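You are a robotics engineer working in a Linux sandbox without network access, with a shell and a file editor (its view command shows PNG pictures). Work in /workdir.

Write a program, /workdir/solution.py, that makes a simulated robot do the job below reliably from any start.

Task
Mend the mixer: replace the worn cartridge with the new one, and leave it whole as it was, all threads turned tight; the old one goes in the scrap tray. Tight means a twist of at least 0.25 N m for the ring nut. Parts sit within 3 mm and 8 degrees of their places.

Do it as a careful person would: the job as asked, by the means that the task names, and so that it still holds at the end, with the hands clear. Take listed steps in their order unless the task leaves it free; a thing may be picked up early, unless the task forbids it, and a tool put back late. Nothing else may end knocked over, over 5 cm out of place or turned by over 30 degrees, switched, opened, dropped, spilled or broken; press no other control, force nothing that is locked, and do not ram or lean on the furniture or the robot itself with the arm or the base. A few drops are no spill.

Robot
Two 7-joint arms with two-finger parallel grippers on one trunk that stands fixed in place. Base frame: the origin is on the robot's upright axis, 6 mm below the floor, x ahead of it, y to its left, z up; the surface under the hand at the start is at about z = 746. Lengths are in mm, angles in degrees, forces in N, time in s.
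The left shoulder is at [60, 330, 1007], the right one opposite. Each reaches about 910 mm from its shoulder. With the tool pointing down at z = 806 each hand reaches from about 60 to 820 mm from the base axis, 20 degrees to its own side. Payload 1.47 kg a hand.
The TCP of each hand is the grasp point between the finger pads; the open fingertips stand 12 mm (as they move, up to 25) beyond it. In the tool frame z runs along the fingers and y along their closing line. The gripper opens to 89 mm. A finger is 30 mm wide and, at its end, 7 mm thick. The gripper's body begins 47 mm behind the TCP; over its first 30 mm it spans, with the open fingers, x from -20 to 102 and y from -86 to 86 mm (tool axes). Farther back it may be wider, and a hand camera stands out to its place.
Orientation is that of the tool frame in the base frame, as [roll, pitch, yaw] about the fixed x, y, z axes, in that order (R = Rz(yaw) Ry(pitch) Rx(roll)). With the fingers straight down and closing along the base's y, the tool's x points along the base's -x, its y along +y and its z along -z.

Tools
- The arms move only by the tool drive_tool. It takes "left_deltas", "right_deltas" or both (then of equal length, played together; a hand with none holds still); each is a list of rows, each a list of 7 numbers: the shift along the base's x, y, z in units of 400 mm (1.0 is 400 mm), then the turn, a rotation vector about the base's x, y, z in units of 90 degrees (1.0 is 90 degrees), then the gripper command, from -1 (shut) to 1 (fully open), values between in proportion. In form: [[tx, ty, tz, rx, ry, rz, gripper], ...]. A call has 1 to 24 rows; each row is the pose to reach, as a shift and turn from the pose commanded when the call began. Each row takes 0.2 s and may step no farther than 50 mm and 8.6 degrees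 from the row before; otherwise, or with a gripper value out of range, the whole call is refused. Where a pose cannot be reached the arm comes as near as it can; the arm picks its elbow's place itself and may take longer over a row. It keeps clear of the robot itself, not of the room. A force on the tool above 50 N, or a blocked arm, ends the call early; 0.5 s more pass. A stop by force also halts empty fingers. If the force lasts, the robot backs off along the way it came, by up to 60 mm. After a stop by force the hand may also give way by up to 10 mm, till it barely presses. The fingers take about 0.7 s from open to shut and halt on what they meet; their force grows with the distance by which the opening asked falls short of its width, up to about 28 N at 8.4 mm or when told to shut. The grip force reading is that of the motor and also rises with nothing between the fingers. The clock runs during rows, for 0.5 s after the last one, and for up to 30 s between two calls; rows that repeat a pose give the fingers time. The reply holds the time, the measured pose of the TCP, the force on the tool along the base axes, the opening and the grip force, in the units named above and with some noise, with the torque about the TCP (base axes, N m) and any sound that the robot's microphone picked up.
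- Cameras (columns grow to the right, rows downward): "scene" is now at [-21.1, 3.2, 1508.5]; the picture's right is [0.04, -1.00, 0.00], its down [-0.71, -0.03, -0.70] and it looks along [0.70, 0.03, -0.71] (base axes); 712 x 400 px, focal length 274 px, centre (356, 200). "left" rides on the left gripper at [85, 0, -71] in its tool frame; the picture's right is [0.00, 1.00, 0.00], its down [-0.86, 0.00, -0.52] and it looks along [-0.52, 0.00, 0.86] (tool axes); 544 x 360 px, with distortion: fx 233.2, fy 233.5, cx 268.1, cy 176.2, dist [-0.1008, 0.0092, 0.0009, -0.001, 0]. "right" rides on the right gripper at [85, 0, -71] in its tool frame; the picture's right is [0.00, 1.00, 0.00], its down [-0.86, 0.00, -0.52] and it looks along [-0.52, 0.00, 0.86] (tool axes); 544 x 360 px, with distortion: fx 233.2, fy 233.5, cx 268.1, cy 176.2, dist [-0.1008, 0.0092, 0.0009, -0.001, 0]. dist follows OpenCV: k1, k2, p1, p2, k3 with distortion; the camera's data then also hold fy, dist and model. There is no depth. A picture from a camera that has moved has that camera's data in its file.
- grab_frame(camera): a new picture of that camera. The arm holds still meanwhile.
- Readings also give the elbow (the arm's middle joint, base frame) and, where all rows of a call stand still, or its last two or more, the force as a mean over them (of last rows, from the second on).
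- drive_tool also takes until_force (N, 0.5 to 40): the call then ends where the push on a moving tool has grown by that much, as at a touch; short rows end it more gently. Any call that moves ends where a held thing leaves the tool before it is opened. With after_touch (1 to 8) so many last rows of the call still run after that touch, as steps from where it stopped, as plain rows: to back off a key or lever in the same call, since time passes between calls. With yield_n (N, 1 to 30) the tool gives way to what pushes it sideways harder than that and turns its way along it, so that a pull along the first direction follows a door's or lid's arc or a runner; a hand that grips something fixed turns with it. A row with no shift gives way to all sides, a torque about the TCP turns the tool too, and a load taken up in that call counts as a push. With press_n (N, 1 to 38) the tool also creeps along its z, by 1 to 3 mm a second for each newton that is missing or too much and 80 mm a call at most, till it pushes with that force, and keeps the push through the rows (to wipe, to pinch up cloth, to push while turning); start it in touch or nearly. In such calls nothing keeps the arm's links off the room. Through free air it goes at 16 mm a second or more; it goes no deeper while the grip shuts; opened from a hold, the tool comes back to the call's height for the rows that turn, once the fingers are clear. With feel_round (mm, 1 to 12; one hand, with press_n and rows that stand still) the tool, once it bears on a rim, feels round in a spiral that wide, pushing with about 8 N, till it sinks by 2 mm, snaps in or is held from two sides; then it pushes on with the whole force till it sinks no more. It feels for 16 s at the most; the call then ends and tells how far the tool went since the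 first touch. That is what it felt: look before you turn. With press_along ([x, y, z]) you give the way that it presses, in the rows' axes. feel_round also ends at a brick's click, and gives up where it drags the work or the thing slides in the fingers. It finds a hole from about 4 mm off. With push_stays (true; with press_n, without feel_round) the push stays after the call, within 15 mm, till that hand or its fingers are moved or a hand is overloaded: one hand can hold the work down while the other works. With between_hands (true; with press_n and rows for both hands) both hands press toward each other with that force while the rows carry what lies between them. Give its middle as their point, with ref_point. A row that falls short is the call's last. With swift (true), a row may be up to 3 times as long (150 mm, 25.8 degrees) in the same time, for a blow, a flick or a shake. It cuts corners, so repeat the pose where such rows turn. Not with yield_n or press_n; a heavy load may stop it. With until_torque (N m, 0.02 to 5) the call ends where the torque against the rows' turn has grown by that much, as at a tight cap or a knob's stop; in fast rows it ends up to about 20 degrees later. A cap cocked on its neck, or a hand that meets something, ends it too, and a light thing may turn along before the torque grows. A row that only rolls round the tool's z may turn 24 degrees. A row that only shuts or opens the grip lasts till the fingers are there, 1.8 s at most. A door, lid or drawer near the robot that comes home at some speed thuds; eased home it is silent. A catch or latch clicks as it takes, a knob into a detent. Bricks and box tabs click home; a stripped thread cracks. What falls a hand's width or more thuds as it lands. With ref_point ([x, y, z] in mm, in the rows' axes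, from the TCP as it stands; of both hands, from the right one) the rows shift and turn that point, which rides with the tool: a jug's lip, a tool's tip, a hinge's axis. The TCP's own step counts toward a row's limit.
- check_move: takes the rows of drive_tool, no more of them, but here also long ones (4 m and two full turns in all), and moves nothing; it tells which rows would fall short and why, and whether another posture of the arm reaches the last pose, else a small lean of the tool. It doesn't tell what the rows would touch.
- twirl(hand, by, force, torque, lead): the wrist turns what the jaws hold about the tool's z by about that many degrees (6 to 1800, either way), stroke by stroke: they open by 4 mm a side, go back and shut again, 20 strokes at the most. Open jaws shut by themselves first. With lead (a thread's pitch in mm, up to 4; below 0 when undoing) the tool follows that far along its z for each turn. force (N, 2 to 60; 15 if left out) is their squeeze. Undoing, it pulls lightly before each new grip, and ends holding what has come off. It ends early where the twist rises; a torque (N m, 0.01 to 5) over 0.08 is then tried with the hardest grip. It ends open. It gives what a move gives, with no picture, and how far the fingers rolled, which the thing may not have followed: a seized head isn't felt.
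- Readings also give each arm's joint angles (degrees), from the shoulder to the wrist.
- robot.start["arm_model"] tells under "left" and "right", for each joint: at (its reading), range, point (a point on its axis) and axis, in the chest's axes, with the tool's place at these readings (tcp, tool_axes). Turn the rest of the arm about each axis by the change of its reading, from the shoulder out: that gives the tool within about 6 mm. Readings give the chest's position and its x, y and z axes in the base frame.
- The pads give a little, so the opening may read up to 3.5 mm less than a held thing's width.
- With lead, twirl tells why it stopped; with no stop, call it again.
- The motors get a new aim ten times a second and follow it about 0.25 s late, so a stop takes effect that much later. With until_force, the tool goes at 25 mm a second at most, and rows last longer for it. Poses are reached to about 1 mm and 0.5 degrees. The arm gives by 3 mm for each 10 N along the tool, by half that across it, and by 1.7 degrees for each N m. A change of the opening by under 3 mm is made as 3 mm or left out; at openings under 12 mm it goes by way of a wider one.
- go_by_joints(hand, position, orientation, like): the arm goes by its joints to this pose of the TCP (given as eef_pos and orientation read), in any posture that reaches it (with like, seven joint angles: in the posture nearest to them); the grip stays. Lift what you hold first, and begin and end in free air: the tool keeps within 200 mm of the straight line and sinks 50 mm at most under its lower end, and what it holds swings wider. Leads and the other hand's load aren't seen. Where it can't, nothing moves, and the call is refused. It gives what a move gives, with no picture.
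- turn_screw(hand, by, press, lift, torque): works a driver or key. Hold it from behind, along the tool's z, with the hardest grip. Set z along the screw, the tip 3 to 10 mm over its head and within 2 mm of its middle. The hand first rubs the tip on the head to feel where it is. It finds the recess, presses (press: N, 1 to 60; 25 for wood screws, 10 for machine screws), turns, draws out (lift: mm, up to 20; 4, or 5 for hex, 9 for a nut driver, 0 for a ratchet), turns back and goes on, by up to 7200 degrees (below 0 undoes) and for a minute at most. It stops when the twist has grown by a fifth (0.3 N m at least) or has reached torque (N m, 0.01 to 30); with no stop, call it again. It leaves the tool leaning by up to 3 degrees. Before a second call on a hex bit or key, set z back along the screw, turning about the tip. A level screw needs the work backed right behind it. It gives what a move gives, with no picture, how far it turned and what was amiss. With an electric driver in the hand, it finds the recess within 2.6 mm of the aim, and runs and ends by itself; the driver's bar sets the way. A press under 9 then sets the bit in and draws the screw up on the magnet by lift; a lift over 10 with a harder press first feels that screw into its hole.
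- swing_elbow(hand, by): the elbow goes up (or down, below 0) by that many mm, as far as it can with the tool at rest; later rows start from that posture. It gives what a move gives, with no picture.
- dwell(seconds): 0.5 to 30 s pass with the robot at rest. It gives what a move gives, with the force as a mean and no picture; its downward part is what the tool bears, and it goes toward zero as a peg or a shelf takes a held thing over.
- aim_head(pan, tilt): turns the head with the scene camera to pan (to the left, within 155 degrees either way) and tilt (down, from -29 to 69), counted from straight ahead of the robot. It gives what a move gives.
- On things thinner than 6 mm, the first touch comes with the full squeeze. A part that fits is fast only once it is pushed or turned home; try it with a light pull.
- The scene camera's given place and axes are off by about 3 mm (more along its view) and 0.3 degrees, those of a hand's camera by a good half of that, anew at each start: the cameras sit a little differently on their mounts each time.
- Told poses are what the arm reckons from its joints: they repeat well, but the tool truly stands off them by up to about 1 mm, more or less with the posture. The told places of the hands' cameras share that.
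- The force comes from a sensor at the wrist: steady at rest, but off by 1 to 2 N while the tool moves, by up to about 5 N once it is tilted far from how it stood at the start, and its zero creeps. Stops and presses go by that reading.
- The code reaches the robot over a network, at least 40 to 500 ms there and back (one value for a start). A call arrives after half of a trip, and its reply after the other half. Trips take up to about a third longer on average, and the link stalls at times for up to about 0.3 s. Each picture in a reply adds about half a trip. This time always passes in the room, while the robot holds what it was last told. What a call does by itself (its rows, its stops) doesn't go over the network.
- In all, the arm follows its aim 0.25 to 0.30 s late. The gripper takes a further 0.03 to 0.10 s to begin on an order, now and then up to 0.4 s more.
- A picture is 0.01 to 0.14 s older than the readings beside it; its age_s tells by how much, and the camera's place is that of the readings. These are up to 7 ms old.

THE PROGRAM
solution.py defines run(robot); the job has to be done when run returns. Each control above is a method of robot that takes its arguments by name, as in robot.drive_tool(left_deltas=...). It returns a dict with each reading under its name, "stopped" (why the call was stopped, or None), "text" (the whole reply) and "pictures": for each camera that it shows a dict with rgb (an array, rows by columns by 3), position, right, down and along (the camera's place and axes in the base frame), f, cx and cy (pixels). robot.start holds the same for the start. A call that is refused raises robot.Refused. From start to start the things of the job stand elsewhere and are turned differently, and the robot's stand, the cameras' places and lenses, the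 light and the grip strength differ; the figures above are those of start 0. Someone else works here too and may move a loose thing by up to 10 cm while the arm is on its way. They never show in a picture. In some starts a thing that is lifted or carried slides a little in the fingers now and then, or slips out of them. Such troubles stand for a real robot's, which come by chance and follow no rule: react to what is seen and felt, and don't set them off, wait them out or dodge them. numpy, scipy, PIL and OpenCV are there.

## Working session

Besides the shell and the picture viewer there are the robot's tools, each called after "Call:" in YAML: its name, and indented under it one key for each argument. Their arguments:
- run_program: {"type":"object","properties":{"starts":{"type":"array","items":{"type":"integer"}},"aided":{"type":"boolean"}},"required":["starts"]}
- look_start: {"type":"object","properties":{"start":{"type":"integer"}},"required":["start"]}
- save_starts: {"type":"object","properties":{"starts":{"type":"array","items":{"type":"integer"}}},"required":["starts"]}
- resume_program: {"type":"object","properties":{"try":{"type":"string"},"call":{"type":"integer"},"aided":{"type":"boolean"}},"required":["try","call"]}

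Start 0 reads:
t: 0.0
left_eef_pos: [333.6, 205.1, 1122.7]
left_orientation: [-180.0, 0.0, -179.9]
left_wrist_force: [0.0, 0.0, 0.1]
left_wrist_torque: [-0.01, 0.0, 0.0]
left_grip_width: 88.9
left_gripper_force: 0.0
left_joint angles: [62.2, -37.6, -23.9, 120.5, -14.4, 94.4, -138.3]
left_elbow: [13.0, 464.0, 1269.0]
right_eef_pos: [377.4, -104.4, 1098.7]
right_orientation: [180.0, 0.0, -180.0]
right_wrist_force: [0.0, -0.1, 0.0]
right_wrist_torque: [0.01, 0.01, 0.0]
right_grip_width: 88.9
right_gripper_force: 0.1
right_joint angles: [50.1, -17.4, -12.2, 112.6, -3.6, 84.4, -141.2]
right_elbow: [44.2, -367.1, 1302.1]
chest position: [0.1, 0.1, 1007.1]
chest axes: [[1.0, 0.0, 0.0], [0.0, 1.0, 0.0], [0.0, 0.0, 1.0]]
head pan, tilt: [2.3, 45.4]
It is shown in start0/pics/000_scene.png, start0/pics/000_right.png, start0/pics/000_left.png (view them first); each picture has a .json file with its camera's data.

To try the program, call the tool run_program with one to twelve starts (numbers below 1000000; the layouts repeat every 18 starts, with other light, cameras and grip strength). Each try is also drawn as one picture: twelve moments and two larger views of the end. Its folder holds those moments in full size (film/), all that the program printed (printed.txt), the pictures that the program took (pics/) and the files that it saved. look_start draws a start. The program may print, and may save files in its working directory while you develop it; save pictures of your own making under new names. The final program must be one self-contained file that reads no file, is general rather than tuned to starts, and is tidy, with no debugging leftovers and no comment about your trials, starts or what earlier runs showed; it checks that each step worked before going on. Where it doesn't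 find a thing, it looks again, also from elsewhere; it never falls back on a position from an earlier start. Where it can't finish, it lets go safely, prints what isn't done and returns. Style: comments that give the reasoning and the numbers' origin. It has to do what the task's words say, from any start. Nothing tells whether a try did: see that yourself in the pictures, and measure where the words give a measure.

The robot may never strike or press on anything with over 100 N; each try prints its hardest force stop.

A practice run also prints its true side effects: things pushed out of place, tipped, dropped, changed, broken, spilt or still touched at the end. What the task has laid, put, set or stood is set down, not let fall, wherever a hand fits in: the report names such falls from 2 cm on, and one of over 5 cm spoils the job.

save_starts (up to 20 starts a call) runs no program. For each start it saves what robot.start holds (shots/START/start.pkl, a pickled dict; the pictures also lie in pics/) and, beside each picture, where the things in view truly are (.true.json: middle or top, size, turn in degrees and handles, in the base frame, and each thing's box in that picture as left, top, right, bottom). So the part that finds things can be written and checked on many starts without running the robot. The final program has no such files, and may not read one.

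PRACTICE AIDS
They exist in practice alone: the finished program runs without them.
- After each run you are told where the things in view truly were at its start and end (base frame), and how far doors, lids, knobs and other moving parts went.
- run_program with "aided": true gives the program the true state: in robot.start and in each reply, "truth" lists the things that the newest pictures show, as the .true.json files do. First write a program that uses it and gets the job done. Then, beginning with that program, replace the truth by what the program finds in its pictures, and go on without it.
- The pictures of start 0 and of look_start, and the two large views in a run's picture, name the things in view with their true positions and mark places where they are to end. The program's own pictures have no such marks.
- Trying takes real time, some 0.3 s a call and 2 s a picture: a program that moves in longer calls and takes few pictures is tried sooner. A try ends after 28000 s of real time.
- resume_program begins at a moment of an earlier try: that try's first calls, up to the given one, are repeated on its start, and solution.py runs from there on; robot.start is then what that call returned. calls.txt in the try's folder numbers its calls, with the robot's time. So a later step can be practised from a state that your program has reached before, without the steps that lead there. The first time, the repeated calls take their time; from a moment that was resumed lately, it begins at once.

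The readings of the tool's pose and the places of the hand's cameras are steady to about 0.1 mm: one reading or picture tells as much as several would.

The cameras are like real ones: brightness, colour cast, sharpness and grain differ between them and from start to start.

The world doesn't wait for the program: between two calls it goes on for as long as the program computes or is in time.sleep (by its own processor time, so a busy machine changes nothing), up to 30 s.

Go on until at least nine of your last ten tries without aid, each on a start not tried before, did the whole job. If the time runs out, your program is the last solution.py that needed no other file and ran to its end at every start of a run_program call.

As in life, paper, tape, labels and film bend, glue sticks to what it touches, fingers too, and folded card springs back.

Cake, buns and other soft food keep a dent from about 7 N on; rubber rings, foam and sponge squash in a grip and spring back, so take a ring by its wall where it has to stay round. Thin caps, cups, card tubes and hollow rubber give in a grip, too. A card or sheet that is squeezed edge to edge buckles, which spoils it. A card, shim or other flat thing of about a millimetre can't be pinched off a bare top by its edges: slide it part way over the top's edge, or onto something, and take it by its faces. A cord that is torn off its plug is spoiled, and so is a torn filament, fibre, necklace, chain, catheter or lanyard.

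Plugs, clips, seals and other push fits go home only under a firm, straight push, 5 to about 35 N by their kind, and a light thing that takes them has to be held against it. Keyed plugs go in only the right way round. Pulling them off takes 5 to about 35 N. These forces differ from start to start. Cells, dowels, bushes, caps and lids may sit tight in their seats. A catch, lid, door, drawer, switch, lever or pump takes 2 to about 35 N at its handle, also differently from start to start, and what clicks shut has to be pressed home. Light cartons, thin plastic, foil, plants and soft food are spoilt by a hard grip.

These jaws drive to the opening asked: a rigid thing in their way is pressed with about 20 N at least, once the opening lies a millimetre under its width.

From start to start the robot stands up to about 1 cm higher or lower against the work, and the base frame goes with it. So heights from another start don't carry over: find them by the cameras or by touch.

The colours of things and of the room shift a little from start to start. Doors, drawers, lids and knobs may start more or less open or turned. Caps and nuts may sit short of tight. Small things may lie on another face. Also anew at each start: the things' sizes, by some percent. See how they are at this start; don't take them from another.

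```bash
cd /workdir; ls -laR . | head -50; cat start0/pics/*.json; nproc; free -g; python3 -V
```

```text
.:
total 16
drwxr-xr-x  4 agent agent 4096 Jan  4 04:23 .
drwxr-xr-x 22 root  root  4096 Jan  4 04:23 ..
drwxr-xr-x  2 agent agent 4096 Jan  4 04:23 pics
drwxr-xr-x  3 agent agent 4096 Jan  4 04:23 start0

./pics:
total 8
drwxr-xr-x 2 agent agent 4096 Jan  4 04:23 .
drwxr-xr-x 4 agent agent 4096 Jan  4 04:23 ..

./start0:
total 12
drwxr-xr-x 3 agent agent 4096 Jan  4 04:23 .
drwxr-xr-x 4 agent agent 4096 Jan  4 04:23 ..
drwxr-xr-x 2 agent agent 4096 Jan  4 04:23 pics

./start0/pics:
total 844
drwxr-xr-x 2 agent agent   4096 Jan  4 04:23 .
drwxr-xr-x 3 agent agent   4096 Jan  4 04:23 ..
-rw-r--r-- 1 agent agent    272 Jan  1  1970 000_left.json
-rw-r--r-- 1 agent agent 271903 Jan  1  1970 000_left.png
-rw-r--r-- 1 agent agent    271 Jan  1  1970 000_right.json
-rw-r--r-- 1 agent agent 248557 Jan  1  1970 000_right.png
-rw-r--r-- 1 agent agent    192 Jan  1  1970 000_scene.json
-rw-r--r-- 1 agent agent 316335 Jan  1  1970 000_scene.png
{"position": [248.9, 204.9, 1194.3], "right": [-0.0001, 1.0, 0.0007], "down": [0.8563, -0.0003, 0.5165], "along": [0.5165, 0.0007, -0.8563], "f": 233.2, "cx": 268.1, "cy": 176.2, "fy": 233.5, "dist": [-0.1008, 0.0092, 0.0009, -0.001, 0], "model": "radial", "age_s": 0.023}{"position": [292.7, -103.3, 1167.8], "right": [0.0006, 1.0, 0.0002], "down": [0.856, -0.0007, 0.5171], "along": [0.5171, -0.0002, -0.856], "f": 233.2, "cx": 268.1, "cy": 176.2, "fy": 233.5, "dist": [-0.1008, 0.0092, 0.0009, -0.001, 0], "model": "radial", "age_s": 0.049}{"position": [-21.1, 3.2, 1508.5], "right": [0.0394, -0.9992, 0.0], "down": [-0.7116, -0.028, -0.702], "along": [0.7015, 0.0276, -0.7121], "f": 274.0, "cx": 356.0, "cy": 200.0, "age_s": 0.036}2
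               total        used        free      shared  buff/cache   available
Mem:               3           0           3           0           0           3
Swap:              0           0           0
Python 3.13.15
```

View /workdir/start0/pics/000_scene.png

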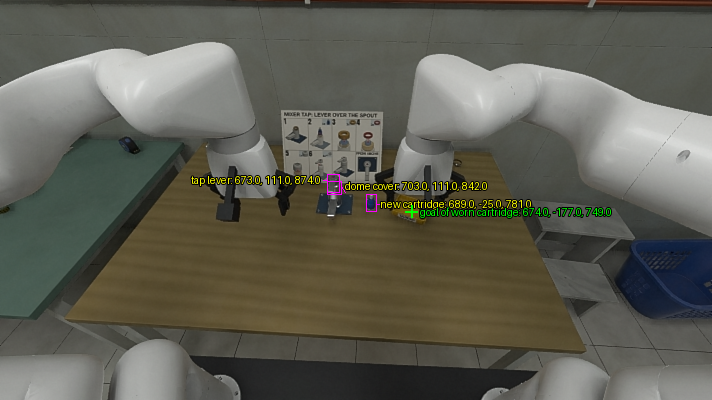

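View /workdir/start0/pics/000_right.png

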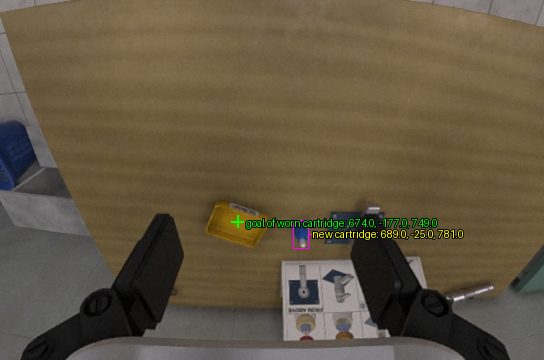

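View /workdir/start0/pics/000_left.png

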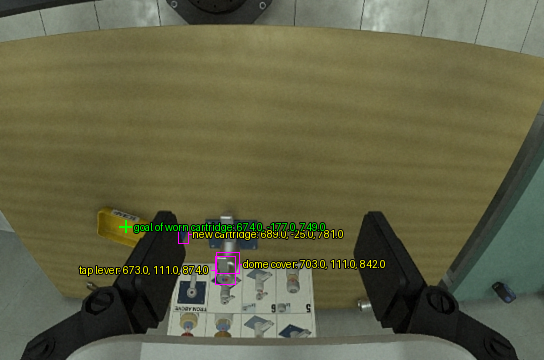

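Call:
save_starts:
  starts: [0,1,2,3,4,5,6,7,8,9,10,11,12,13,14,15,16,17]

```text
shots/0: start.pkl, pics/000_scene.true.json, pics/000_right.true.json, pics/000_left.true.json
shots/1: start.pkl, pics/000_scene.true.json, pics/000_right.true.json, pics/000_left.true.json
shots/2: start.pkl, pics/000_scene.true.json, pics/000_right.true.json, pics/000_left.true.json
shots/3: start.pkl, pics/000_scene.true.json, pics/000_right.true.json, pics/000_left.true.json
shots/4: start.pkl, pics/000_scene.true.json, pics/000_right.true.json, pics/000_left.true.json
shots/5: start.pkl, pics/000_scene.true.json, pics/000_right.true.json, pics/000_left.true.json
shots/6: start.pkl, pics/000_scene.true.json, pics/000_right.true.json, pics/000_left.true.json
shots/7: start.pkl, pics/000_scene.true.json, pics/000_right.true.json, pics/000_left.true.json
shots/8: start.pkl, pics/000_scene.true.json, pics/000_right.true.json, pics/000_left.true.json
shots/9: start.pkl, pics/000_scene.true.json, pics/000_right.true.json, pics/000_left.true.json
shots/10: start.pkl, pics/000_scene.true.json, pics/000_right.true.json, pics/000_left.true.json
shots/11: start.pkl, pics/000_scene.true.json, pics/000_right.true.json, pics/000_left.true.json
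shots/12: start.pkl, pics/000_scene.true.json, pics/000_right.true.json, pics/000_left.true.json
shots/13: start.pkl, pics/000_scene.true.json, pics/000_right.true.json, pics/000_left.true.json
shots/14: start.pkl, pics/000_scene.true.json, pics/000_right.true.json, pics/000_left.true.json
shots/15: start.pkl, pics/000_scene.true.json, pics/000_right.true.json, pics/000_left.true.json
shots/16: start.pkl, pics/000_scene.true.json, pics/000_right.true.json, pics/000_left.true.json
shots/17: start.pkl, pics/000_scene.true.json, pics/000_right.true.json, pics/000_left.true.json
```

Call:
look_start:
  start: 1

```text
t: 0.0
left_eef_pos: [352.2, 171.0, 1164.0]
left_orientation: [180.0, 0.0, 180.0]
left_wrist_force: [-0.1, -0.1, -0.2]
left_wrist_torque: [0.0, -0.02, 0.0]
left_grip_width: 88.8
left_gripper_force: 0.1
left_joint angles: [59.3, -27.3, -21.0, 108.0, -9.5, 97.5, -140.8]
left_elbow: [29.9, 417.9, 1290.0]
right_eef_pos: [363.9, -144.4, 1080.3]
right_orientation: [180.0, 0.1, 180.0]
right_wrist_force: [0.0, 0.1, 0.0]
right_wrist_torque: [-0.01, -0.01, 0.0]
right_grip_width: 88.8
right_gripper_force: 0.1
right_joint angles: [57.2, -25.6, -20.0, 121.3, -8.6, 83.0, -139.9]
right_elbow: [30.9, -409.0, 1293.0]
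chest position: [0.0, -0.0, 1007.1]
chest axes: [[1.0, -0.0002, 0.0], [0.0002, 1.0, 0.0], [0.0, 0.0, 1.0]]
head pan, tilt: [-6.0, 47.9]
pictures: runs/002_start1/pics/000_scene.png, runs/002_start1/pics/000_right.png, runs/002_start1/pics/000_left.png
```

```bash
cd /workdir; for f in shots/0/pics/*.true.json; do echo $f; cat $f; echo; done; python3 -c "
import pickle
d=pickle.load(open('shots/0/start.pkl','rb'))
for k,v in d.items():
    if k=='pictures':
        for c,p in v.items(): print(c,{a:(b if a!='rgb' else b.shape) for a,b in p.items()})
    else: print(k,':',v)
"; pip list 2>/dev/null
```

```text
shots/0/pics/000_left.true.json
{"time_s": 0.0, "things": [{"name": "new cartridge", "centre": [689.0, -25.0, 781.0], "size": [33.0, 36.0, 70.0], "yaw": 138.0, "tilt": 0, "foot_top_z": [746.0, 815.0], "box": [178, 226, 188, 243]}, {"name": "dome cover", "centre": [703.0, 111.0, 842.0], "size": [49.0, 49.0, 34.0], "yaw": -91.0, "tilt": 0, "foot_top_z": [825.0, 860.0], "box": [216, 252, 239, 273]}, {"name": "tap lever", "centre": [673.0, 111.0, 874.0], "size": [40.0, 98.0, 28.0], "yaw": -91.0, "tilt": 0, "foot_top_z": [860.0, 889.0], "box": [215, 256, 235, 284]}, {"name": "scrap", "top": [674.0, -177.0, 749.0], "size": [122.0, 90.0], "yaw": -114.0}]}
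shots/0/pics/000_right.true.json
{"time_s": 0.0, "things": [{"name": "new cartridge", "centre": [689.0, -25.0, 781.0], "size": [33.0, 36.0, 70.0], "yaw": 138.0, "tilt": 0, "foot_top_z": [746.0, 815.0], "box": [293, 220, 308, 248]}, {"name": "dome cover", "centre": [703.0, 111.0, 842.0], "size": [49.0, 49.0, 34.0], "yaw": -91.0, "tilt": 0, "foot_top_z": [825.0, 860.0]}, {"name": "tap lever", "centre": [673.0, 111.0, 874.0], "size": [40.0, 98.0, 28.0], "yaw": -91.0, "tilt": 0, "foot_top_z": [860.0, 889.0]}, {"name": "scrap", "top": [674.0, -177.0, 749.0], "size": [122.0, 90.0], "yaw": -114.0}]}
shots/0/pics/000_scene.true.json
{"time_s": 0.0, "things": [{"name": "new cartridge", "centre": [689.0, -25.0, 781.0], "size": [33.0, 36.0, 70.0], "yaw": 138.0, "tilt": 0, "foot_top_z": [746.0, 815.0], "box": [366, 194, 376, 211]}, {"name": "dome cover", "centre": [703.0, 111.0, 842.0], "size": [49.0, 49.0, 34.0], "yaw": -91.0, "tilt": 0, "foot_top_z": [825.0, 860.0], "box": [327, 181, 341, 194]}, {"name": "tap lever", "centre": [673.0, 111.0, 874.0], "size": [40.0, 98.0, 28.0], "yaw": -91.0, "tilt": 0, "foot_top_z": [860.0, 889.0], "box": [327, 174, 339, 192]}, {"name": "scrap", "top": [674.0, -177.0, 749.0], "size": [122.0, 90.0], "yaw": -114.0}]}
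stopped : None
text : t: 0.0
left_eef_pos: [333.6, 205.1, 1122.7]
left_orientation: [-180.0, 0.0, -179.9]
left_wrist_force: [0.0, 0.0, 0.1]
left_wrist_torque: [-0.01, 0.0, 0.0]
left_grip_width: 88.9
left_gripper_force: 0.0
left_joint angles: [62.2, -37.6, -23.9, 120.5, -14.4, 94.4, -138.3]
left_elbow: [13.0, 464.0, 1269.0]
right_eef_pos: [377.4, -104.4, 1098.7]
right_orientation: [180.0, 0.0, -180.0]
right_wrist_force: [0.0, -0.1, 0.0]
right_wrist_torque: [0.01, 0.01, 0.0]
right_grip_width: 88.9
right_gripper_force: 0.1
right_joint angles: [50.1, -17.4, -12.2, 112.6, -3.6, 84.4, -141.2]
right_elbow: [44.2, -367.1, 1302.1]
chest position: [0.1, 0.1, 1007.1]
chest axes: [[1.0, 0.0, 0.0], [0.0, 1.0, 0.0], [0.0, 0.0, 1.0]]
head pan, tilt: [2.3, 45.4]
t : 0.0
left_eef_pos : [333.6, 205.1, 1122.7]
left_orientation : [-180.0, 0.0, -179.9]
left_wrist_force : [0.0, 0.0, 0.1]
left_wrist_torque : [-0.01, 0.0, 0.0]
left_grip_width : 88.9
left_gripper_force : 0.0
left_joint angles : [62.2, -37.6, -23.9, 120.5, -14.4, 94.4, -138.3]
left_elbow : [13.0, 464.0, 1269.0]
right_eef_pos : [377.4, -104.4, 1098.7]
right_orientation : [180.0, 0.0, -180.0]
right_wrist_force : [0.0, -0.1, 0.0]
right_wrist_torque : [0.01, 0.01, 0.0]
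right_grip_width : 88.9
right_gripper_force : 0.1
right_joint angles : [50.1, -17.4, -12.2, 112.6, -3.6, 84.4, -141.2]
right_elbow : [44.2, -367.1, 1302.1]
chest position : [0.1, 0.1, 1007.1]
chest axes : [[1.0, 0.0, 0.0], [0.0, 1.0, 0.0], [0.0, 0.0, 1.0]]
head pan, tilt : [2.3, 45.4]
scene {'position': array([ -21.1,    3.2, 1508.5]), 'right': array([ 0.0394, -0.9992,  0.    ]), 'down': array([-0.7116, -0.028 , -0.702 ]), 'along': array([ 0.7015,  0.0276, -0.7121]), 'f': 274.0, 'cx': 356.0, 'cy': 200.0, 'age_s': 0.036, 'rgb': (400, 712, 3)}
right {'position': array([ 292.7, -103.3, 1167.8]), 'right': array([6.e-04, 1.e+00, 2.e-04]), 'down': array([ 8.560e-01, -7.000e-04,  5.171e-01]), 'along': array([ 5.171e-01, -2.000e-04, -8.560e-01]), 'f': 233.2, 'cx': 268.1, 'cy': 176.2, 'fy': 233.5, 'dist': array([-0.1008,  0.0092,  0.0009, -0.001 ,  0.    ]), 'model': 'radial', 'age_s': 0.049, 'rgb': (360, 544, 3)}
left {'position': array([ 248.9,  204.9, 1194.3]), 'right': array([-1.e-04,  1.e+00,  7.e-04]), 'down': array([ 8.563e-01, -3.000e-04,  5.165e-01]), 'along': array([ 5.165e-01,  7.000e-04, -8.563e-01]), 'f': 233.2, 'cx': 268.1, 'cy': 176.2, 'fy': 233.5, 'dist': array([-0.1008,  0.0092,  0.0009, -0.001 ,  0.    ]), 'model': 'radial', 'age_s': 0.023, 'rgb': (360, 544, 3)}
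arm_model : {'left': {'at': [62.15, -37.56, -23.94, 120.55, -14.38, 94.45, -138.31], 'range': [[-175.0, 175.0], [-116.0, 118.0], [-175.0, 175.0], [-3.0, 181.0], [-175.0, 175.0], [-95.0, 178.0], [-175.0, 175.0]], 'point': [[60.0, 330.0, 0.0], [60.0, 330.0, 0.0], [-23.4, 487.9, 232.3], [13.2, 464.2, 261.5], [276.9, 255.6, 362.7], [276.9, 255.6, 362.7], [333.7, 205.2, 265.6]], 'axis': [[0.0, 0.0, -1.0], [0.8842, 0.4671, 0.0], [0.2847, -0.5389, -0.7928], [0.6578, 0.7114, -0.2474], [-0.7452, 0.6624, -0.0768], [0.6643, 0.7475, 0.0003], [0.0003, -0.0007, 1.0]], 'slides': [False, False, False, False, False, False, False], 'tcp': [333.6, 205.3, 115.8], 'tool_axes': [[-1.0, -0.001, 0.0003], [-0.001, 1.0, 0.0007], [-0.0003, 0.0007, -1.0]]}, 'right': {'at': [50.13, -17.37, -12.2, 112.57, -3.64, 84.44, -141.18], 'range': [[-175.0, 175.0], [-116.0, 118.0], [-175.0, 175.0], [-3.0, 181.0], [-175.0, 175.0], [-95.0, 178.0], [-175.0, 175.0]], 'point': [[60.0, -330.0, 0.0], [60.0, -330.0, 0.0], [3.9, -397.1, 279.6], [43.8, -366.7, 295.0], [318.3, -152.1, 338.8], [318.3, -152.1, 338.8], [377.5, -104.4, 241.8]], 'axis': [[0.0, 0.0, 1.0], [-0.7675, 0.641, 0.0], [-0.1914, -0.2292, 0.9544], [-0.6209, 0.7813, 0.0631], [0.7754, 0.624, -0.0968], [-0.627, 0.7791, 0.0], [0.0, 0.0, -1.0]], 'slides': [False, False, False, False, False, False, False], 'tcp': [377.5, -104.4, 92.0], 'tool_axes': [[-1.0, -0.0001, 0.0], [-0.0001, 1.0, 0.0], [0.0, 0.0, -1.0]]}}
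```

```bash
cd /workdir; python3 -c "
import json,glob
for s in range(18):
    seen={}
    for c in ['scene','left','right']:
        d=json.load(open(f'shots/{s}/pics/000_{c}.true.json'))
        L=d if isinstance(d,list) else d.get('things',d)
        for t in L:
            seen[t['name']]={k:v for k,v in t.items() if k not in('name','box')}
    print(s)
    for k,v in seen.items(): print('   ',k,v)
"
```

```text
0
    new cartridge {'centre': [689.0, -25.0, 781.0], 'size': [33.0, 36.0, 70.0], 'yaw': 138.0, 'tilt': 0, 'foot_top_z': [746.0, 815.0]}
    dome cover {'centre': [703.0, 111.0, 842.0], 'size': [49.0, 49.0, 34.0], 'yaw': -91.0, 'tilt': 0, 'foot_top_z': [825.0, 860.0]}
    tap lever {'centre': [673.0, 111.0, 874.0], 'size': [40.0, 98.0, 28.0], 'yaw': -91.0, 'tilt': 0, 'foot_top_z': [860.0, 889.0]}
    scrap {'top': [674.0, -177.0, 749.0], 'size': [122.0, 90.0], 'yaw': -114.0}
1
    new cartridge {'centre': [722.0, -26.0, 779.0], 'size': [35.0, 38.0, 74.0], 'yaw': 88.0, 'tilt': 0, 'foot_top_z': [742.0, 816.0]}
    dome cover {'centre': [680.0, 137.0, 844.0], 'size': [52.0, 52.0, 36.0], 'yaw': -88.0, 'tilt': 0, 'foot_top_z': [826.0, 863.0]}
    tap lever {'centre': [649.0, 136.0, 878.0], 'size': [42.0, 104.0, 30.0], 'yaw': -88.0, 'tilt': 0, 'foot_top_z': [863.0, 893.0]}
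    scrap {'top': [611.0, -83.0, 746.0], 'size': [117.0, 88.0], 'yaw': -5.0}
    scrap tray {'centre': [611.0, -83.0, 756.0], 'size': [122.0, 94.0, 27.0], 'yaw': -5.0, 'tilt': 0, 'foot_top_z': [742.0, 770.0]}
2
    new cartridge {'centre': [693.0, 118.0, 770.0], 'size': [33.0, 35.0, 68.0], 'yaw': -87.0, 'tilt': 0, 'foot_top_z': [736.0, 804.0]}
    dome cover {'centre': [690.0, 208.0, 830.0], 'size': [48.0, 48.0, 34.0], 'yaw': -92.0, 'tilt': 0, 'foot_top_z': [813.0, 847.0]}
    tap lever {'centre': [661.0, 209.0, 862.0], 'size': [39.0, 96.0, 28.0], 'yaw': -92.0, 'tilt': 0, 'foot_top_z': [848.0, 875.0]}
    scrap {'top': [568.0, 48.0, 740.0], 'size': [121.0, 87.0], 'yaw': -85.0}
    scrap tray {'centre': [568.0, 48.0, 749.0], 'size': [127.0, 92.0, 27.0], 'yaw': -85.0, 'tilt': 0, 'foot_top_z': [736.0, 763.0]}
3
    new cartridge {'centre': [642.0, -207.0, 768.0], 'size': [34.0, 37.0, 72.0], 'yaw': -112.0, 'tilt': 0, 'foot_top_z': [732.0, 804.0]}
    dome cover {'centre': [710.0, 128.0, 831.0], 'size': [51.0, 51.0, 36.0], 'yaw': -88.0, 'tilt': 0, 'foot_top_z': [814.0, 849.0]}
    tap lever {'centre': [680.0, 127.0, 864.0], 'size': [41.0, 101.0, 29.0], 'yaw': -88.0, 'tilt': 0, 'foot_top_z': [850.0, 879.0]}
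    scrap {'top': [806.0, -190.0, 736.0], 'size': [122.0, 92.0], 'yaw': -76.0}
4
    new cartridge {'centre': [657.0, -19.0, 770.0], 'size': [33.0, 36.0, 70.0], 'yaw': -110.0, 'tilt': 0, 'foot_top_z': [735.0, 805.0]}
    dome cover {'centre': [717.0, 88.0, 832.0], 'size': [49.0, 49.0, 34.0], 'yaw': -92.0, 'tilt': 0, 'foot_top_z': [815.0, 849.0]}
    tap lever {'centre': [688.0, 90.0, 864.0], 'size': [40.0, 98.0, 28.0], 'yaw': -92.0, 'tilt': 0, 'foot_top_z': [850.0, 878.0]}
    scrap {'top': [584.0, -162.0, 739.0], 'size': [121.0, 90.0], 'yaw': 55.0}
    scrap tray {'centre': [584.0, -162.0, 748.0], 'size': [126.0, 96.0, 26.0], 'yaw': 55.0, 'tilt': 0, 'foot_top_z': [735.0, 761.0]}
5
    new cartridge {'centre': [551.0, -18.0, 771.0], 'size': [34.0, 37.0, 72.0], 'yaw': 152.0, 'tilt': 0, 'foot_top_z': [735.0, 807.0]}
    dome cover {'centre': [676.0, 149.0, 834.0], 'size': [50.0, 50.0, 35.0], 'yaw': -89.0, 'tilt': 0, 'foot_top_z': [817.0, 852.0]}
    tap lever {'centre': [646.0, 148.0, 867.0], 'size': [41.0, 101.0, 29.0], 'yaw': -89.0, 'tilt': 0, 'foot_top_z': [853.0, 882.0]}
    scrap {'top': [689.0, -28.0, 739.0], 'size': [115.0, 94.0], 'yaw': 24.0}
6
    new cartridge {'centre': [765.0, 81.0, 765.0], 'size': [34.0, 36.0, 70.0], 'yaw': 43.0, 'tilt': 0, 'foot_top_z': [730.0, 800.0]}
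    dome cover {'centre': [690.0, 224.0, 828.0], 'size': [49.0, 49.0, 35.0], 'yaw': -91.0, 'tilt': 0, 'foot_top_z': [810.0, 845.0]}
    tap lever {'centre': [661.0, 225.0, 860.0], 'size': [40.0, 99.0, 29.0], 'yaw': -91.0, 'tilt': 0, 'foot_top_z': [846.0, 874.0]}
    scrap {'top': [531.0, 154.0, 734.0], 'size': [115.0, 90.0], 'yaw': 50.0}
    scrap tray {'centre': [531.0, 154.0, 743.0], 'size': [121.0, 96.0, 26.0], 'yaw': 50.0, 'tilt': 0, 'foot_top_z': [730.0, 757.0]}
7
    new cartridge {'centre': [541.0, 259.0, 769.0], 'size': [34.0, 36.0, 71.0], 'yaw': 147.0, 'tilt': 0, 'foot_top_z': [733.0, 804.0]}
    dome cover {'centre': [669.0, 238.0, 831.0], 'size': [50.0, 50.0, 35.0], 'yaw': -87.0, 'tilt': 0, 'foot_top_z': [814.0, 849.0]}
    tap lever {'centre': [639.0, 237.0, 864.0], 'size': [41.0, 100.0, 29.0], 'yaw': -87.0, 'tilt': 0, 'foot_top_z': [850.0, 878.0]}
    scrap {'top': [510.0, 54.0, 737.0], 'size': [121.0, 92.0], 'yaw': -13.0}
    scrap tray {'centre': [510.0, 54.0, 747.0], 'size': [127.0, 98.0, 26.0], 'yaw': -13.0, 'tilt': 0, 'foot_top_z': [733.0, 760.0]}
8
    new cartridge {'centre': [714.0, -126.0, 770.0], 'size': [33.0, 35.0, 68.0], 'yaw': 112.0, 'tilt': 0, 'foot_top_z': [736.0, 805.0]}
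    dome cover {'centre': [669.0, 180.0, 831.0], 'size': [48.0, 48.0, 34.0], 'yaw': -87.0, 'tilt': 0, 'foot_top_z': [814.0, 848.0]}
    tap lever {'centre': [641.0, 178.0, 862.0], 'size': [39.0, 96.0, 28.0], 'yaw': -87.0, 'tilt': 0, 'foot_top_z': [848.0, 876.0]}
    scrap {'top': [685.0, 32.0, 740.0], 'size': [122.0, 92.0], 'yaw': -103.0}
9
    new cartridge {'centre': [527.0, -64.0, 775.0], 'size': [35.0, 37.0, 73.0], 'yaw': -45.0, 'tilt': 0, 'foot_top_z': [738.0, 811.0]}
    dome cover {'centre': [723.0, 163.0, 840.0], 'size': [52.0, 52.0, 36.0], 'yaw': -92.0, 'tilt': 0, 'foot_top_z': [822.0, 858.0]}
    tap lever {'centre': [693.0, 164.0, 873.0], 'size': [42.0, 103.0, 30.0], 'yaw': -92.0, 'tilt': 0, 'foot_top_z': [858.0, 888.0]}
    scrap {'top': [692.0, -88.0, 742.0], 'size': [120.0, 92.0], 'yaw': -79.0}
10
    new cartridge {'centre': [722.0, 24.0, 776.0], 'size': [35.0, 37.0, 73.0], 'yaw': -36.0, 'tilt': 0, 'foot_top_z': [740.0, 812.0]}
    dome cover {'centre': [719.0, 161.0, 840.0], 'size': [51.0, 51.0, 36.0], 'yaw': -96.0, 'tilt': 0, 'foot_top_z': [822.0, 858.0]}
    tap lever {'centre': [689.0, 164.0, 874.0], 'size': [42.0, 102.0, 30.0], 'yaw': -96.0, 'tilt': 0, 'foot_top_z': [859.0, 888.0]}
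    scrap {'top': [582.0, -149.0, 743.0], 'size': [119.0, 88.0], 'yaw': -124.0}
    scrap tray {'centre': [582.0, -149.0, 753.0], 'size': [124.0, 94.0, 27.0], 'yaw': -124.0, 'tilt': 0, 'foot_top_z': [740.0, 767.0]}
11
    new cartridge {'centre': [576.0, 206.0, 768.0], 'size': [35.0, 38.0, 74.0], 'yaw': 123.0, 'tilt': 0, 'foot_top_z': [731.0, 805.0]}
    dome cover {'centre': [703.0, 304.0, 834.0], 'size': [52.0, 52.0, 36.0], 'yaw': -84.0, 'tilt': 0, 'foot_top_z': [815.0, 852.0]}
    tap lever {'centre': [673.0, 300.0, 867.0], 'size': [42.0, 104.0, 30.0], 'yaw': -84.0, 'tilt': 0, 'foot_top_z': [852.0, 882.0]}
    scrap {'top': [546.0, 56.0, 735.0], 'size': [118.0, 93.0], 'yaw': -102.0}
    scrap tray {'centre': [546.0, 56.0, 745.0], 'size': [123.0, 98.0, 28.0], 'yaw': -102.0, 'tilt': 0, 'foot_top_z': [731.0, 759.0]}
12
    new cartridge {'centre': [745.0, -64.0, 779.0], 'size': [35.0, 37.0, 73.0], 'yaw': 55.0, 'tilt': 0, 'foot_top_z': [743.0, 816.0]}
    dome cover {'centre': [678.0, 74.0, 844.0], 'size': [51.0, 51.0, 36.0], 'yaw': -90.0, 'tilt': 0, 'foot_top_z': [826.0, 862.0]}
    tap lever {'centre': [648.0, 74.0, 877.0], 'size': [42.0, 103.0, 30.0], 'yaw': -90.0, 'tilt': 0, 'foot_top_z': [862.0, 892.0]}
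    scrap {'top': [666.0, -233.0, 747.0], 'size': [115.0, 92.0], 'yaw': -169.0}
    scrap tray {'centre': [666.0, -233.0, 757.0], 'size': [120.0, 97.0, 28.0], 'yaw': -169.0, 'tilt': 0, 'foot_top_z': [743.0, 771.0]}
13
    new cartridge {'centre': [793.0, 91.0, 777.0], 'size': [35.0, 37.0, 73.0], 'yaw': 104.0, 'tilt': 0, 'foot_top_z': [741.0, 813.0]}
    dome cover {'centre': [706.0, 196.0, 841.0], 'size': [51.0, 51.0, 36.0], 'yaw': -86.0, 'tilt': 0, 'foot_top_z': [824.0, 859.0]}
    tap lever {'centre': [676.0, 194.0, 875.0], 'size': [42.0, 102.0, 30.0], 'yaw': -86.0, 'tilt': 0, 'foot_top_z': [860.0, 890.0]}
    scrap {'top': [624.0, 29.0, 745.0], 'size': [119.0, 91.0], 'yaw': 108.0}
    scrap tray {'centre': [624.0, 29.0, 754.0], 'size': [125.0, 97.0, 27.0], 'yaw': 108.0, 'tilt': 0, 'foot_top_z': [741.0, 767.0]}
14
    new cartridge {'centre': [652.0, -27.0, 766.0], 'size': [33.0, 35.0, 68.0], 'yaw': 163.0, 'tilt': 0, 'foot_top_z': [731.0, 800.0]}
    dome cover {'centre': [719.0, 103.0, 826.0], 'size': [48.0, 48.0, 34.0], 'yaw': -83.0, 'tilt': 0, 'foot_top_z': [809.0, 843.0]}
    tap lever {'centre': [691.0, 100.0, 857.0], 'size': [39.0, 96.0, 28.0], 'yaw': -83.0, 'tilt': 0, 'foot_top_z': [844.0, 871.0]}
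    scrap {'top': [889.0, -162.0, 735.0], 'size': [122.0, 89.0], 'yaw': -110.0}
15
    new cartridge {'centre': [540.0, 200.0, 777.0], 'size': [34.0, 36.0, 71.0], 'yaw': -164.0, 'tilt': 0, 'foot_top_z': [741.0, 813.0]}
    dome cover {'centre': [686.0, 278.0, 840.0], 'size': [50.0, 50.0, 35.0], 'yaw': -84.0, 'tilt': 0, 'foot_top_z': [822.0, 858.0]}
    tap lever {'centre': [657.0, 275.0, 873.0], 'size': [41.0, 100.0, 29.0], 'yaw': -84.0, 'tilt': 0, 'foot_top_z': [858.0, 887.0]}
    scrap {'top': [602.0, -56.0, 745.0], 'size': [118.0, 89.0], 'yaw': -59.0}
    scrap tray {'centre': [602.0, -56.0, 755.0], 'size': [124.0, 95.0, 26.0], 'yaw': -59.0, 'tilt': 0, 'foot_top_z': [741.0, 768.0]}
16
    new cartridge {'centre': [719.0, 37.0, 768.0], 'size': [33.0, 35.0, 68.0], 'yaw': -21.0, 'tilt': 0, 'foot_top_z': [734.0, 802.0]}
    dome cover {'centre': [699.0, 164.0, 829.0], 'size': [48.0, 48.0, 34.0], 'yaw': -93.0, 'tilt': 0, 'foot_top_z': [812.0, 845.0]}
    tap lever {'centre': [671.0, 165.0, 860.0], 'size': [39.0, 96.0, 28.0], 'yaw': -93.0, 'tilt': 0, 'foot_top_z': [846.0, 874.0]}
    scrap {'top': [571.0, -50.0, 738.0], 'size': [120.0, 88.0], 'yaw': 136.0}
    scrap tray {'centre': [571.0, -50.0, 747.0], 'size': [126.0, 93.0, 26.0], 'yaw': 136.0, 'tilt': 0, 'foot_top_z': [734.0, 760.0]}
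17
    new cartridge {'centre': [648.0, -88.0, 786.0], 'size': [35.0, 38.0, 74.0], 'yaw': 77.0, 'tilt': 0, 'foot_top_z': [749.0, 823.0]}
    dome cover {'centre': [686.0, 119.0, 852.0], 'size': [52.0, 52.0, 37.0], 'yaw': -88.0, 'tilt': 0, 'foot_top_z': [833.0, 870.0]}
    tap lever {'centre': [655.0, 118.0, 886.0], 'size': [43.0, 105.0, 30.0], 'yaw': -88.0, 'tilt': 0, 'foot_top_z': [871.0, 901.0]}
    scrap {'top': [788.0, -75.0, 752.0], 'size': [122.0, 92.0], 'yaw': -97.0}
```

```bash
cd /workdir; mkdir -p dev; cat > dev/base.py <<'EOF'
import math
import numpy as np
import cv2
from scipy.spatial.transform import Rotation as Rot

def Rz(a): return Rot.from_euler('z', a, degrees=True).as_matrix()
def Ry(a): return Rot.from_euler('y', a, degrees=True).as_matrix()
def Rx(a): return Rot.from_euler('x', a, degrees=True).as_matrix()
DOWN = np.array([[-1., 0, 0], [0, 1, 0], [0, 0, -1]])
CAM_T = np.array([85., 0, -71])
CAM_A = np.array([-0.5165, 0, 0.8563])

class Arm:
    def __init__(s, robot, side):
        s.robot, s.side = robot, side
        s.r = robot.start
        s.grip = s.r[side + '_grip_width'] / 89 * 2 - 1
        s.grip = min(1, s.grip)
        s.sync()
    def sync(s):
        s.p, s.R = s.pos(), s.rot()
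    def pos(s): return np.array(s.r[s.side + '_eef_pos'], float)
    def rot(s): return Rot.from_euler('xyz', s.r[s.side + '_orientation'], degrees=True).as_matrix()
    def force(s): return np.array(s.r[s.side + '_wrist_force'], float)
    def torque(s): return np.array(s.r[s.side + '_wrist_torque'], float)
    def width(s): return s.r[s.side + '_grip_width']
    def joints(s): return s.r[s.side + '_joint angles']
    def brief(s):
        return 't %.1f p %s o %s F %s T %s w %.1f gf %.1f j %s stop %s' % (s.r['t'], s.pos(), s.r[s.side + '_orientation'], s.force(), s.torque(), s.width(), s.r[s.side + '_gripper_force'], s.joints(), s.r['stopped'])
    def rows(s, p, R, step, astep, grip):
        d = p - s.p
        rv = Rot.from_matrix(R @ s.R.T).as_rotvec(degrees=True)
        n = max(1, math.ceil(np.linalg.norm(d) / step), math.ceil(np.linalg.norm(rv) / astep))
        return d, rv, n
    def move(s, p=None, R=None, width=None, step=40, astep=8, hold=0, **kw):
        p = s.p if p is None else np.array(p, float)
        R = s.R if R is None else R
        if width is not None: s.grip = float(np.clip(width / 89 * 2 - 1, -1, 1))
        d, rv, n = s.rows(p, R, step, astep, s.grip)
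        while n > 0:
            m = min(n, 24 - hold)
            rows = [list(d * (i + 1) / n / 400) + list(rv * (i + 1) / n / 90) + [s.grip] for i in range(m)]
            if m == n: rows += [rows[-1]] * hold
            s.r = s.robot.drive_tool(**{s.side + '_deltas': [[float(v) for v in r] for r in rows]}, **kw)
            if s.r['stopped']:
                s.sync(); return s.r
            s.p = s.p + d * m / n
            s.R = Rot.from_rotvec(rv * m / n, degrees=True).as_matrix() @ s.R
            d, rv, n = d * (n - m) / n, rv * (n - m) / n, n - m
        return s.r
    def shot(s):
        return s.robot.grab_frame(camera=s.side)['pictures'][s.side]
    def look(s, target, dist, R):
        cam = np.array(target, float) - dist * (R @ CAM_A)
        s.move(cam - R @ CAM_T, R)
        return s.shot()
EOF
cat > dev/e1.py <<'EOF'
def run(robot):
    L = Arm(robot, 'left')
    print(L.brief())
    r = L.move([450, 111, 1050], Ry(-30) @ DOWN)
    print(r['text']); print(r.keys(), list(r['pictures']))
    L.look([860, 111, 880], 330, Ry(-40) @ DOWN); print(L.brief())
    L.move([600, 111, 980], Ry(-40) @ DOWN); L.shot(); print(L.brief())
    L.move([700, 111, 970], Ry(-40) @ DOWN); L.shot(); print(L.brief())
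    L.move([600, 111, 980], DOWN); L.shot(); print(L.brief())
    L.move([690, 111, 930], DOWN); L.shot(); print(L.brief())
    r = robot.aim_head(pan=7, tilt=36)
    print(list(r['pictures']))
    L.move([400, 300, 1050], DOWN)
    robot.grab_frame(camera='scene')
EOF
cat dev/base.py dev/e1.py > solution.py
```

```text
(no output)
```

Call:
run_program:
  starts: [0]
  aided: true

```text
start 0: the program ran to its end; ended at 16 s after 14 calls; force stops 0; side effects: none; picture: runs/003_start0/film.png
truly, at the start (base frame, mm): new cartridge middle [689.0, -25.0, 781.0], turned 138.0 degrees; dome cover middle [703.0, 111.0, 842.0], turned -91.0 degrees; tap lever middle [673.0, 111.0, 874.0], turned -91.0 degrees; scrap top [674.0, -177.0, 749.0], turned -114.0 degrees
truly, at the end (base frame, mm): new cartridge middle [689.0, -25.0, 781.0], turned 138.0 degrees; dome cover middle [703.0, 111.0, 842.0], turned -91.0 degrees; tap lever middle [673.0, 111.0, 874.0], turned -91.0 degrees; scrap top [674.0, -177.0, 749.0], turned -114.0 degrees
t 0.0 p [ 333.6  205.1 1122.7] o [-180.0, 0.0, -179.9] F [0.  0.  0.1] T [-0.01  0.    0.  ] w 88.9 gf 0.0 j [62.2, -37.6, -23.9, 120.5, -14.4, 94.4, -138.3] stop None
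t: 1.6
left_eef_pos: [449.9, 111.6, 1049.7]
left_orientation: [179.9, 30.0, -179.9]
left_wrist_force: [-0.3, -0.3, 0.2]
left_wrist_torque: [0.02, -0.03, 0.01]
left_grip_width: 88.9
left_gripper_force: 0.2
left_joint angles: [58.4, -25.2, -19.5, 134.9, -35.7, 50.1, -122.0]
left_elbow: [33.0, 406.9, 1293.1]
right_eef_pos: [377.3, -104.3, 1098.7]
right_orientation: [180.0, 0.0, -180.0]
right_wrist_force: [0.0, 0.1, -0.3]
right_wrist_torque: [0.0, 0.01, -0.01]
right_grip_width: 88.9
right_gripper_force: 0.0
right_joint angles: [50.1, -17.4, -12.2, 112.6, -3.6, 84.5, -141.2]
right_elbow: [44.2, -367.1, 1302.1]
left joints allow a turn about the tool's z of: [60.0, -360.0]
chest position: [-0.0, 0.1, 1007.1]
chest axes: [[1.0, 0.0, 0.0001], [0.0, 1.0, 0.0], [-0.0001, 0.0, 1.0]]
head pan, tilt: [2.3, 45.4]
dict_keys(['stopped', 'text', 't', 'left_eef_pos', 'left_orientation', 'left_wrist_force', 'left_wrist_torque', 'left_grip_width', 'left_gripper_force', 'left_joint angles', 'left_elbow', 'right_eef_pos', 'right_orientation', 'right_wrist_force', 'right_wrist_torque', 'right_grip_width', 'right_gripper_force', 'right_joint angles', 'right_elbow', "left joints allow a turn about the tool's z of", 'chest position', 'chest axes', 'head pan, tilt', 'truth', 'pictures']) []
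t 3.5 p [659.  111.4 987.3] o [180.0, 39.8, -179.9] F [-0.1  0.2  0.6] T [-0.02  0.03 -0.02] w 88.9 gf 0.1 j [48.4, 13.2, -28.6, 114.6, -26.5, 18.4, -134.7] stop None
t 4.9 p [599.8 110.9 979.8] o [180.0, 39.9, 180.0] F [0.2 0.1 0.1] T [-0.01  0.   -0.03] w 88.9 gf 0.0 j [54.7, 3.5, -31.9, 125.4, -43.1, 19.2, -119.5] stop None
t 7.1 p [699.7 111.  970.9] o [180.0, 39.9, -179.9] F [0.2 0.2 0. ] T [-0.03  0.01 -0.04] w 88.9 gf 0.0 j [44.0, 21.5, -26.3, 107.3, -17.5, 16.6, -142.3] stop None
t 9.8 p [599.9 111.5 979.7] o [179.9, 0.1, 179.8] F [ 0.  -0.1  0.1] T [0.01 0.   0.  ] w 88.9 gf 0.1 j [32.6, 22.0, -13.0, 86.7, 4.9, 71.8, -161.2] stop None
t 11.3 p [689.8 110.9 929.9] o [179.8, 0.0, 179.8] F [0.4 0.2 0.2] T [-0.04  0.03  0.01] w 88.9 gf 0.1 j [26.8, 44.2, -13.4, 60.2, 9.4, 76.6, -165.3] stop None
[]
```

```bash
cd /workdir; ls -R runs/003_start0; cat runs/003_start0/calls.txt | cut -c1-200
```

```text
runs/003_start0:
calls.txt
film
film.png
pics
printed.txt
solution.py

runs/003_start0/film:
00_0s.png
01_0s.png
02_5s.png
03_5s.png
04_5s.png
05_11s.png
06_11s.png
07_16s.png
08_16s.png
09_16s.png
10_16s.png
11_16s.png

runs/003_start0/pics:
000_left.json
000_left.png
000_right.json
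000_right.png
000_scene.json
000_scene.png
003_left.json
003_left.png
005_left.json
005_left.png
008_left.json
008_left.png
010_left.json
010_left.png
013_left.json
013_left.png
016_scene.json
016_scene.png
1 1.6 s drive_tool
2 3.5 s drive_tool
3 3.6 s grab_frame
4 4.9 s drive_tool
5 5.0 s grab_frame
6 7.1 s drive_tool
7 7.2 s grab_frame
8 9.8 s drive_tool
9 9.9 s grab_frame
10 11.3 s drive_tool
11 11.4 s grab_frame
12 12.7 s aim_head
13 16.2 s drive_tool
14 16.3 s grab_frame
```

View /workdir/runs/003_start0/film.png

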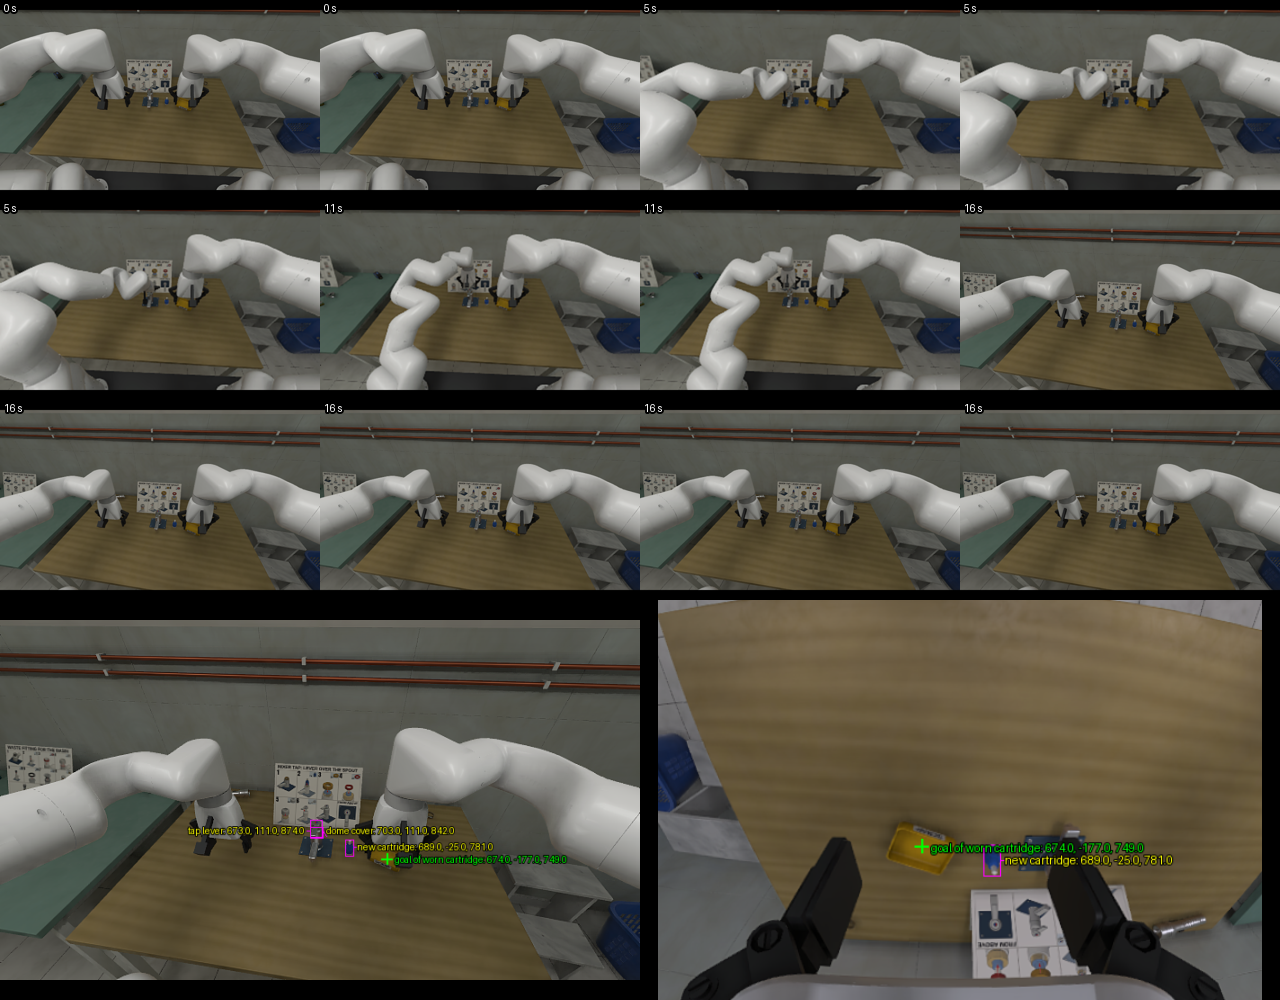

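```bash
cd /workdir; cat > dev/mont.py <<'EOF'
import sys, cv2, numpy as np
# usage: mont.py out cols scale [crop=x0,y0,x1,y1] [rot] files...
out, cols, sc = sys.argv[1], int(sys.argv[2]), float(sys.argv[3])
crop=None; rot=False; ims=[]; gam=1
for a in sys.argv[4:]:
    if a.startswith('crop='):
        crop=[int(v) for v in a[5:].split(',')] if a[5:] else None; continue
    if a.startswith('gam='): gam=float(a[4:]); continue
    if a=='rot': rot=not rot; continue
    im=cv2.imread(a)
    if crop: im=im[crop[1]:crop[3],crop[0]:crop[2]]
    if rot: im=im[::-1,::-1]
    if gam!=1: im=(255*(im/255.)**gam).astype(np.uint8)
    im=cv2.resize(np.ascontiguousarray(im),None,fx=sc,fy=sc,interpolation=cv2.INTER_CUBIC if sc>=1 else cv2.INTER_AREA)
    p=a.split('/'); lab=(p[1] if len(p)>2 else '')+' '+p[-1][:-4]
    cv2.putText(im,lab,(3,12),0,0.4,(0,255,255),1)
    ims.append(im)
h=max(i.shape[0] for i in ims); w=max(i.shape[1] for i in ims)
rows=-(-len(ims)//cols)
M=np.zeros((rows*h,cols*w,3),np.uint8)
for k,i in enumerate(ims): M[k//cols*h:k//cols*h+i.shape[0],k%cols*w:k%cols*w+i.shape[1]]=i
cv2.imwrite(out,M)
EOF
P=runs/003_start0/pics; python3 dev/mont.py /tmp/a.png 2 1.3 rot $P/005_left.png $P/008_left.png $P/010_left.png $P/013_left.png
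```

```text
(no output)
```

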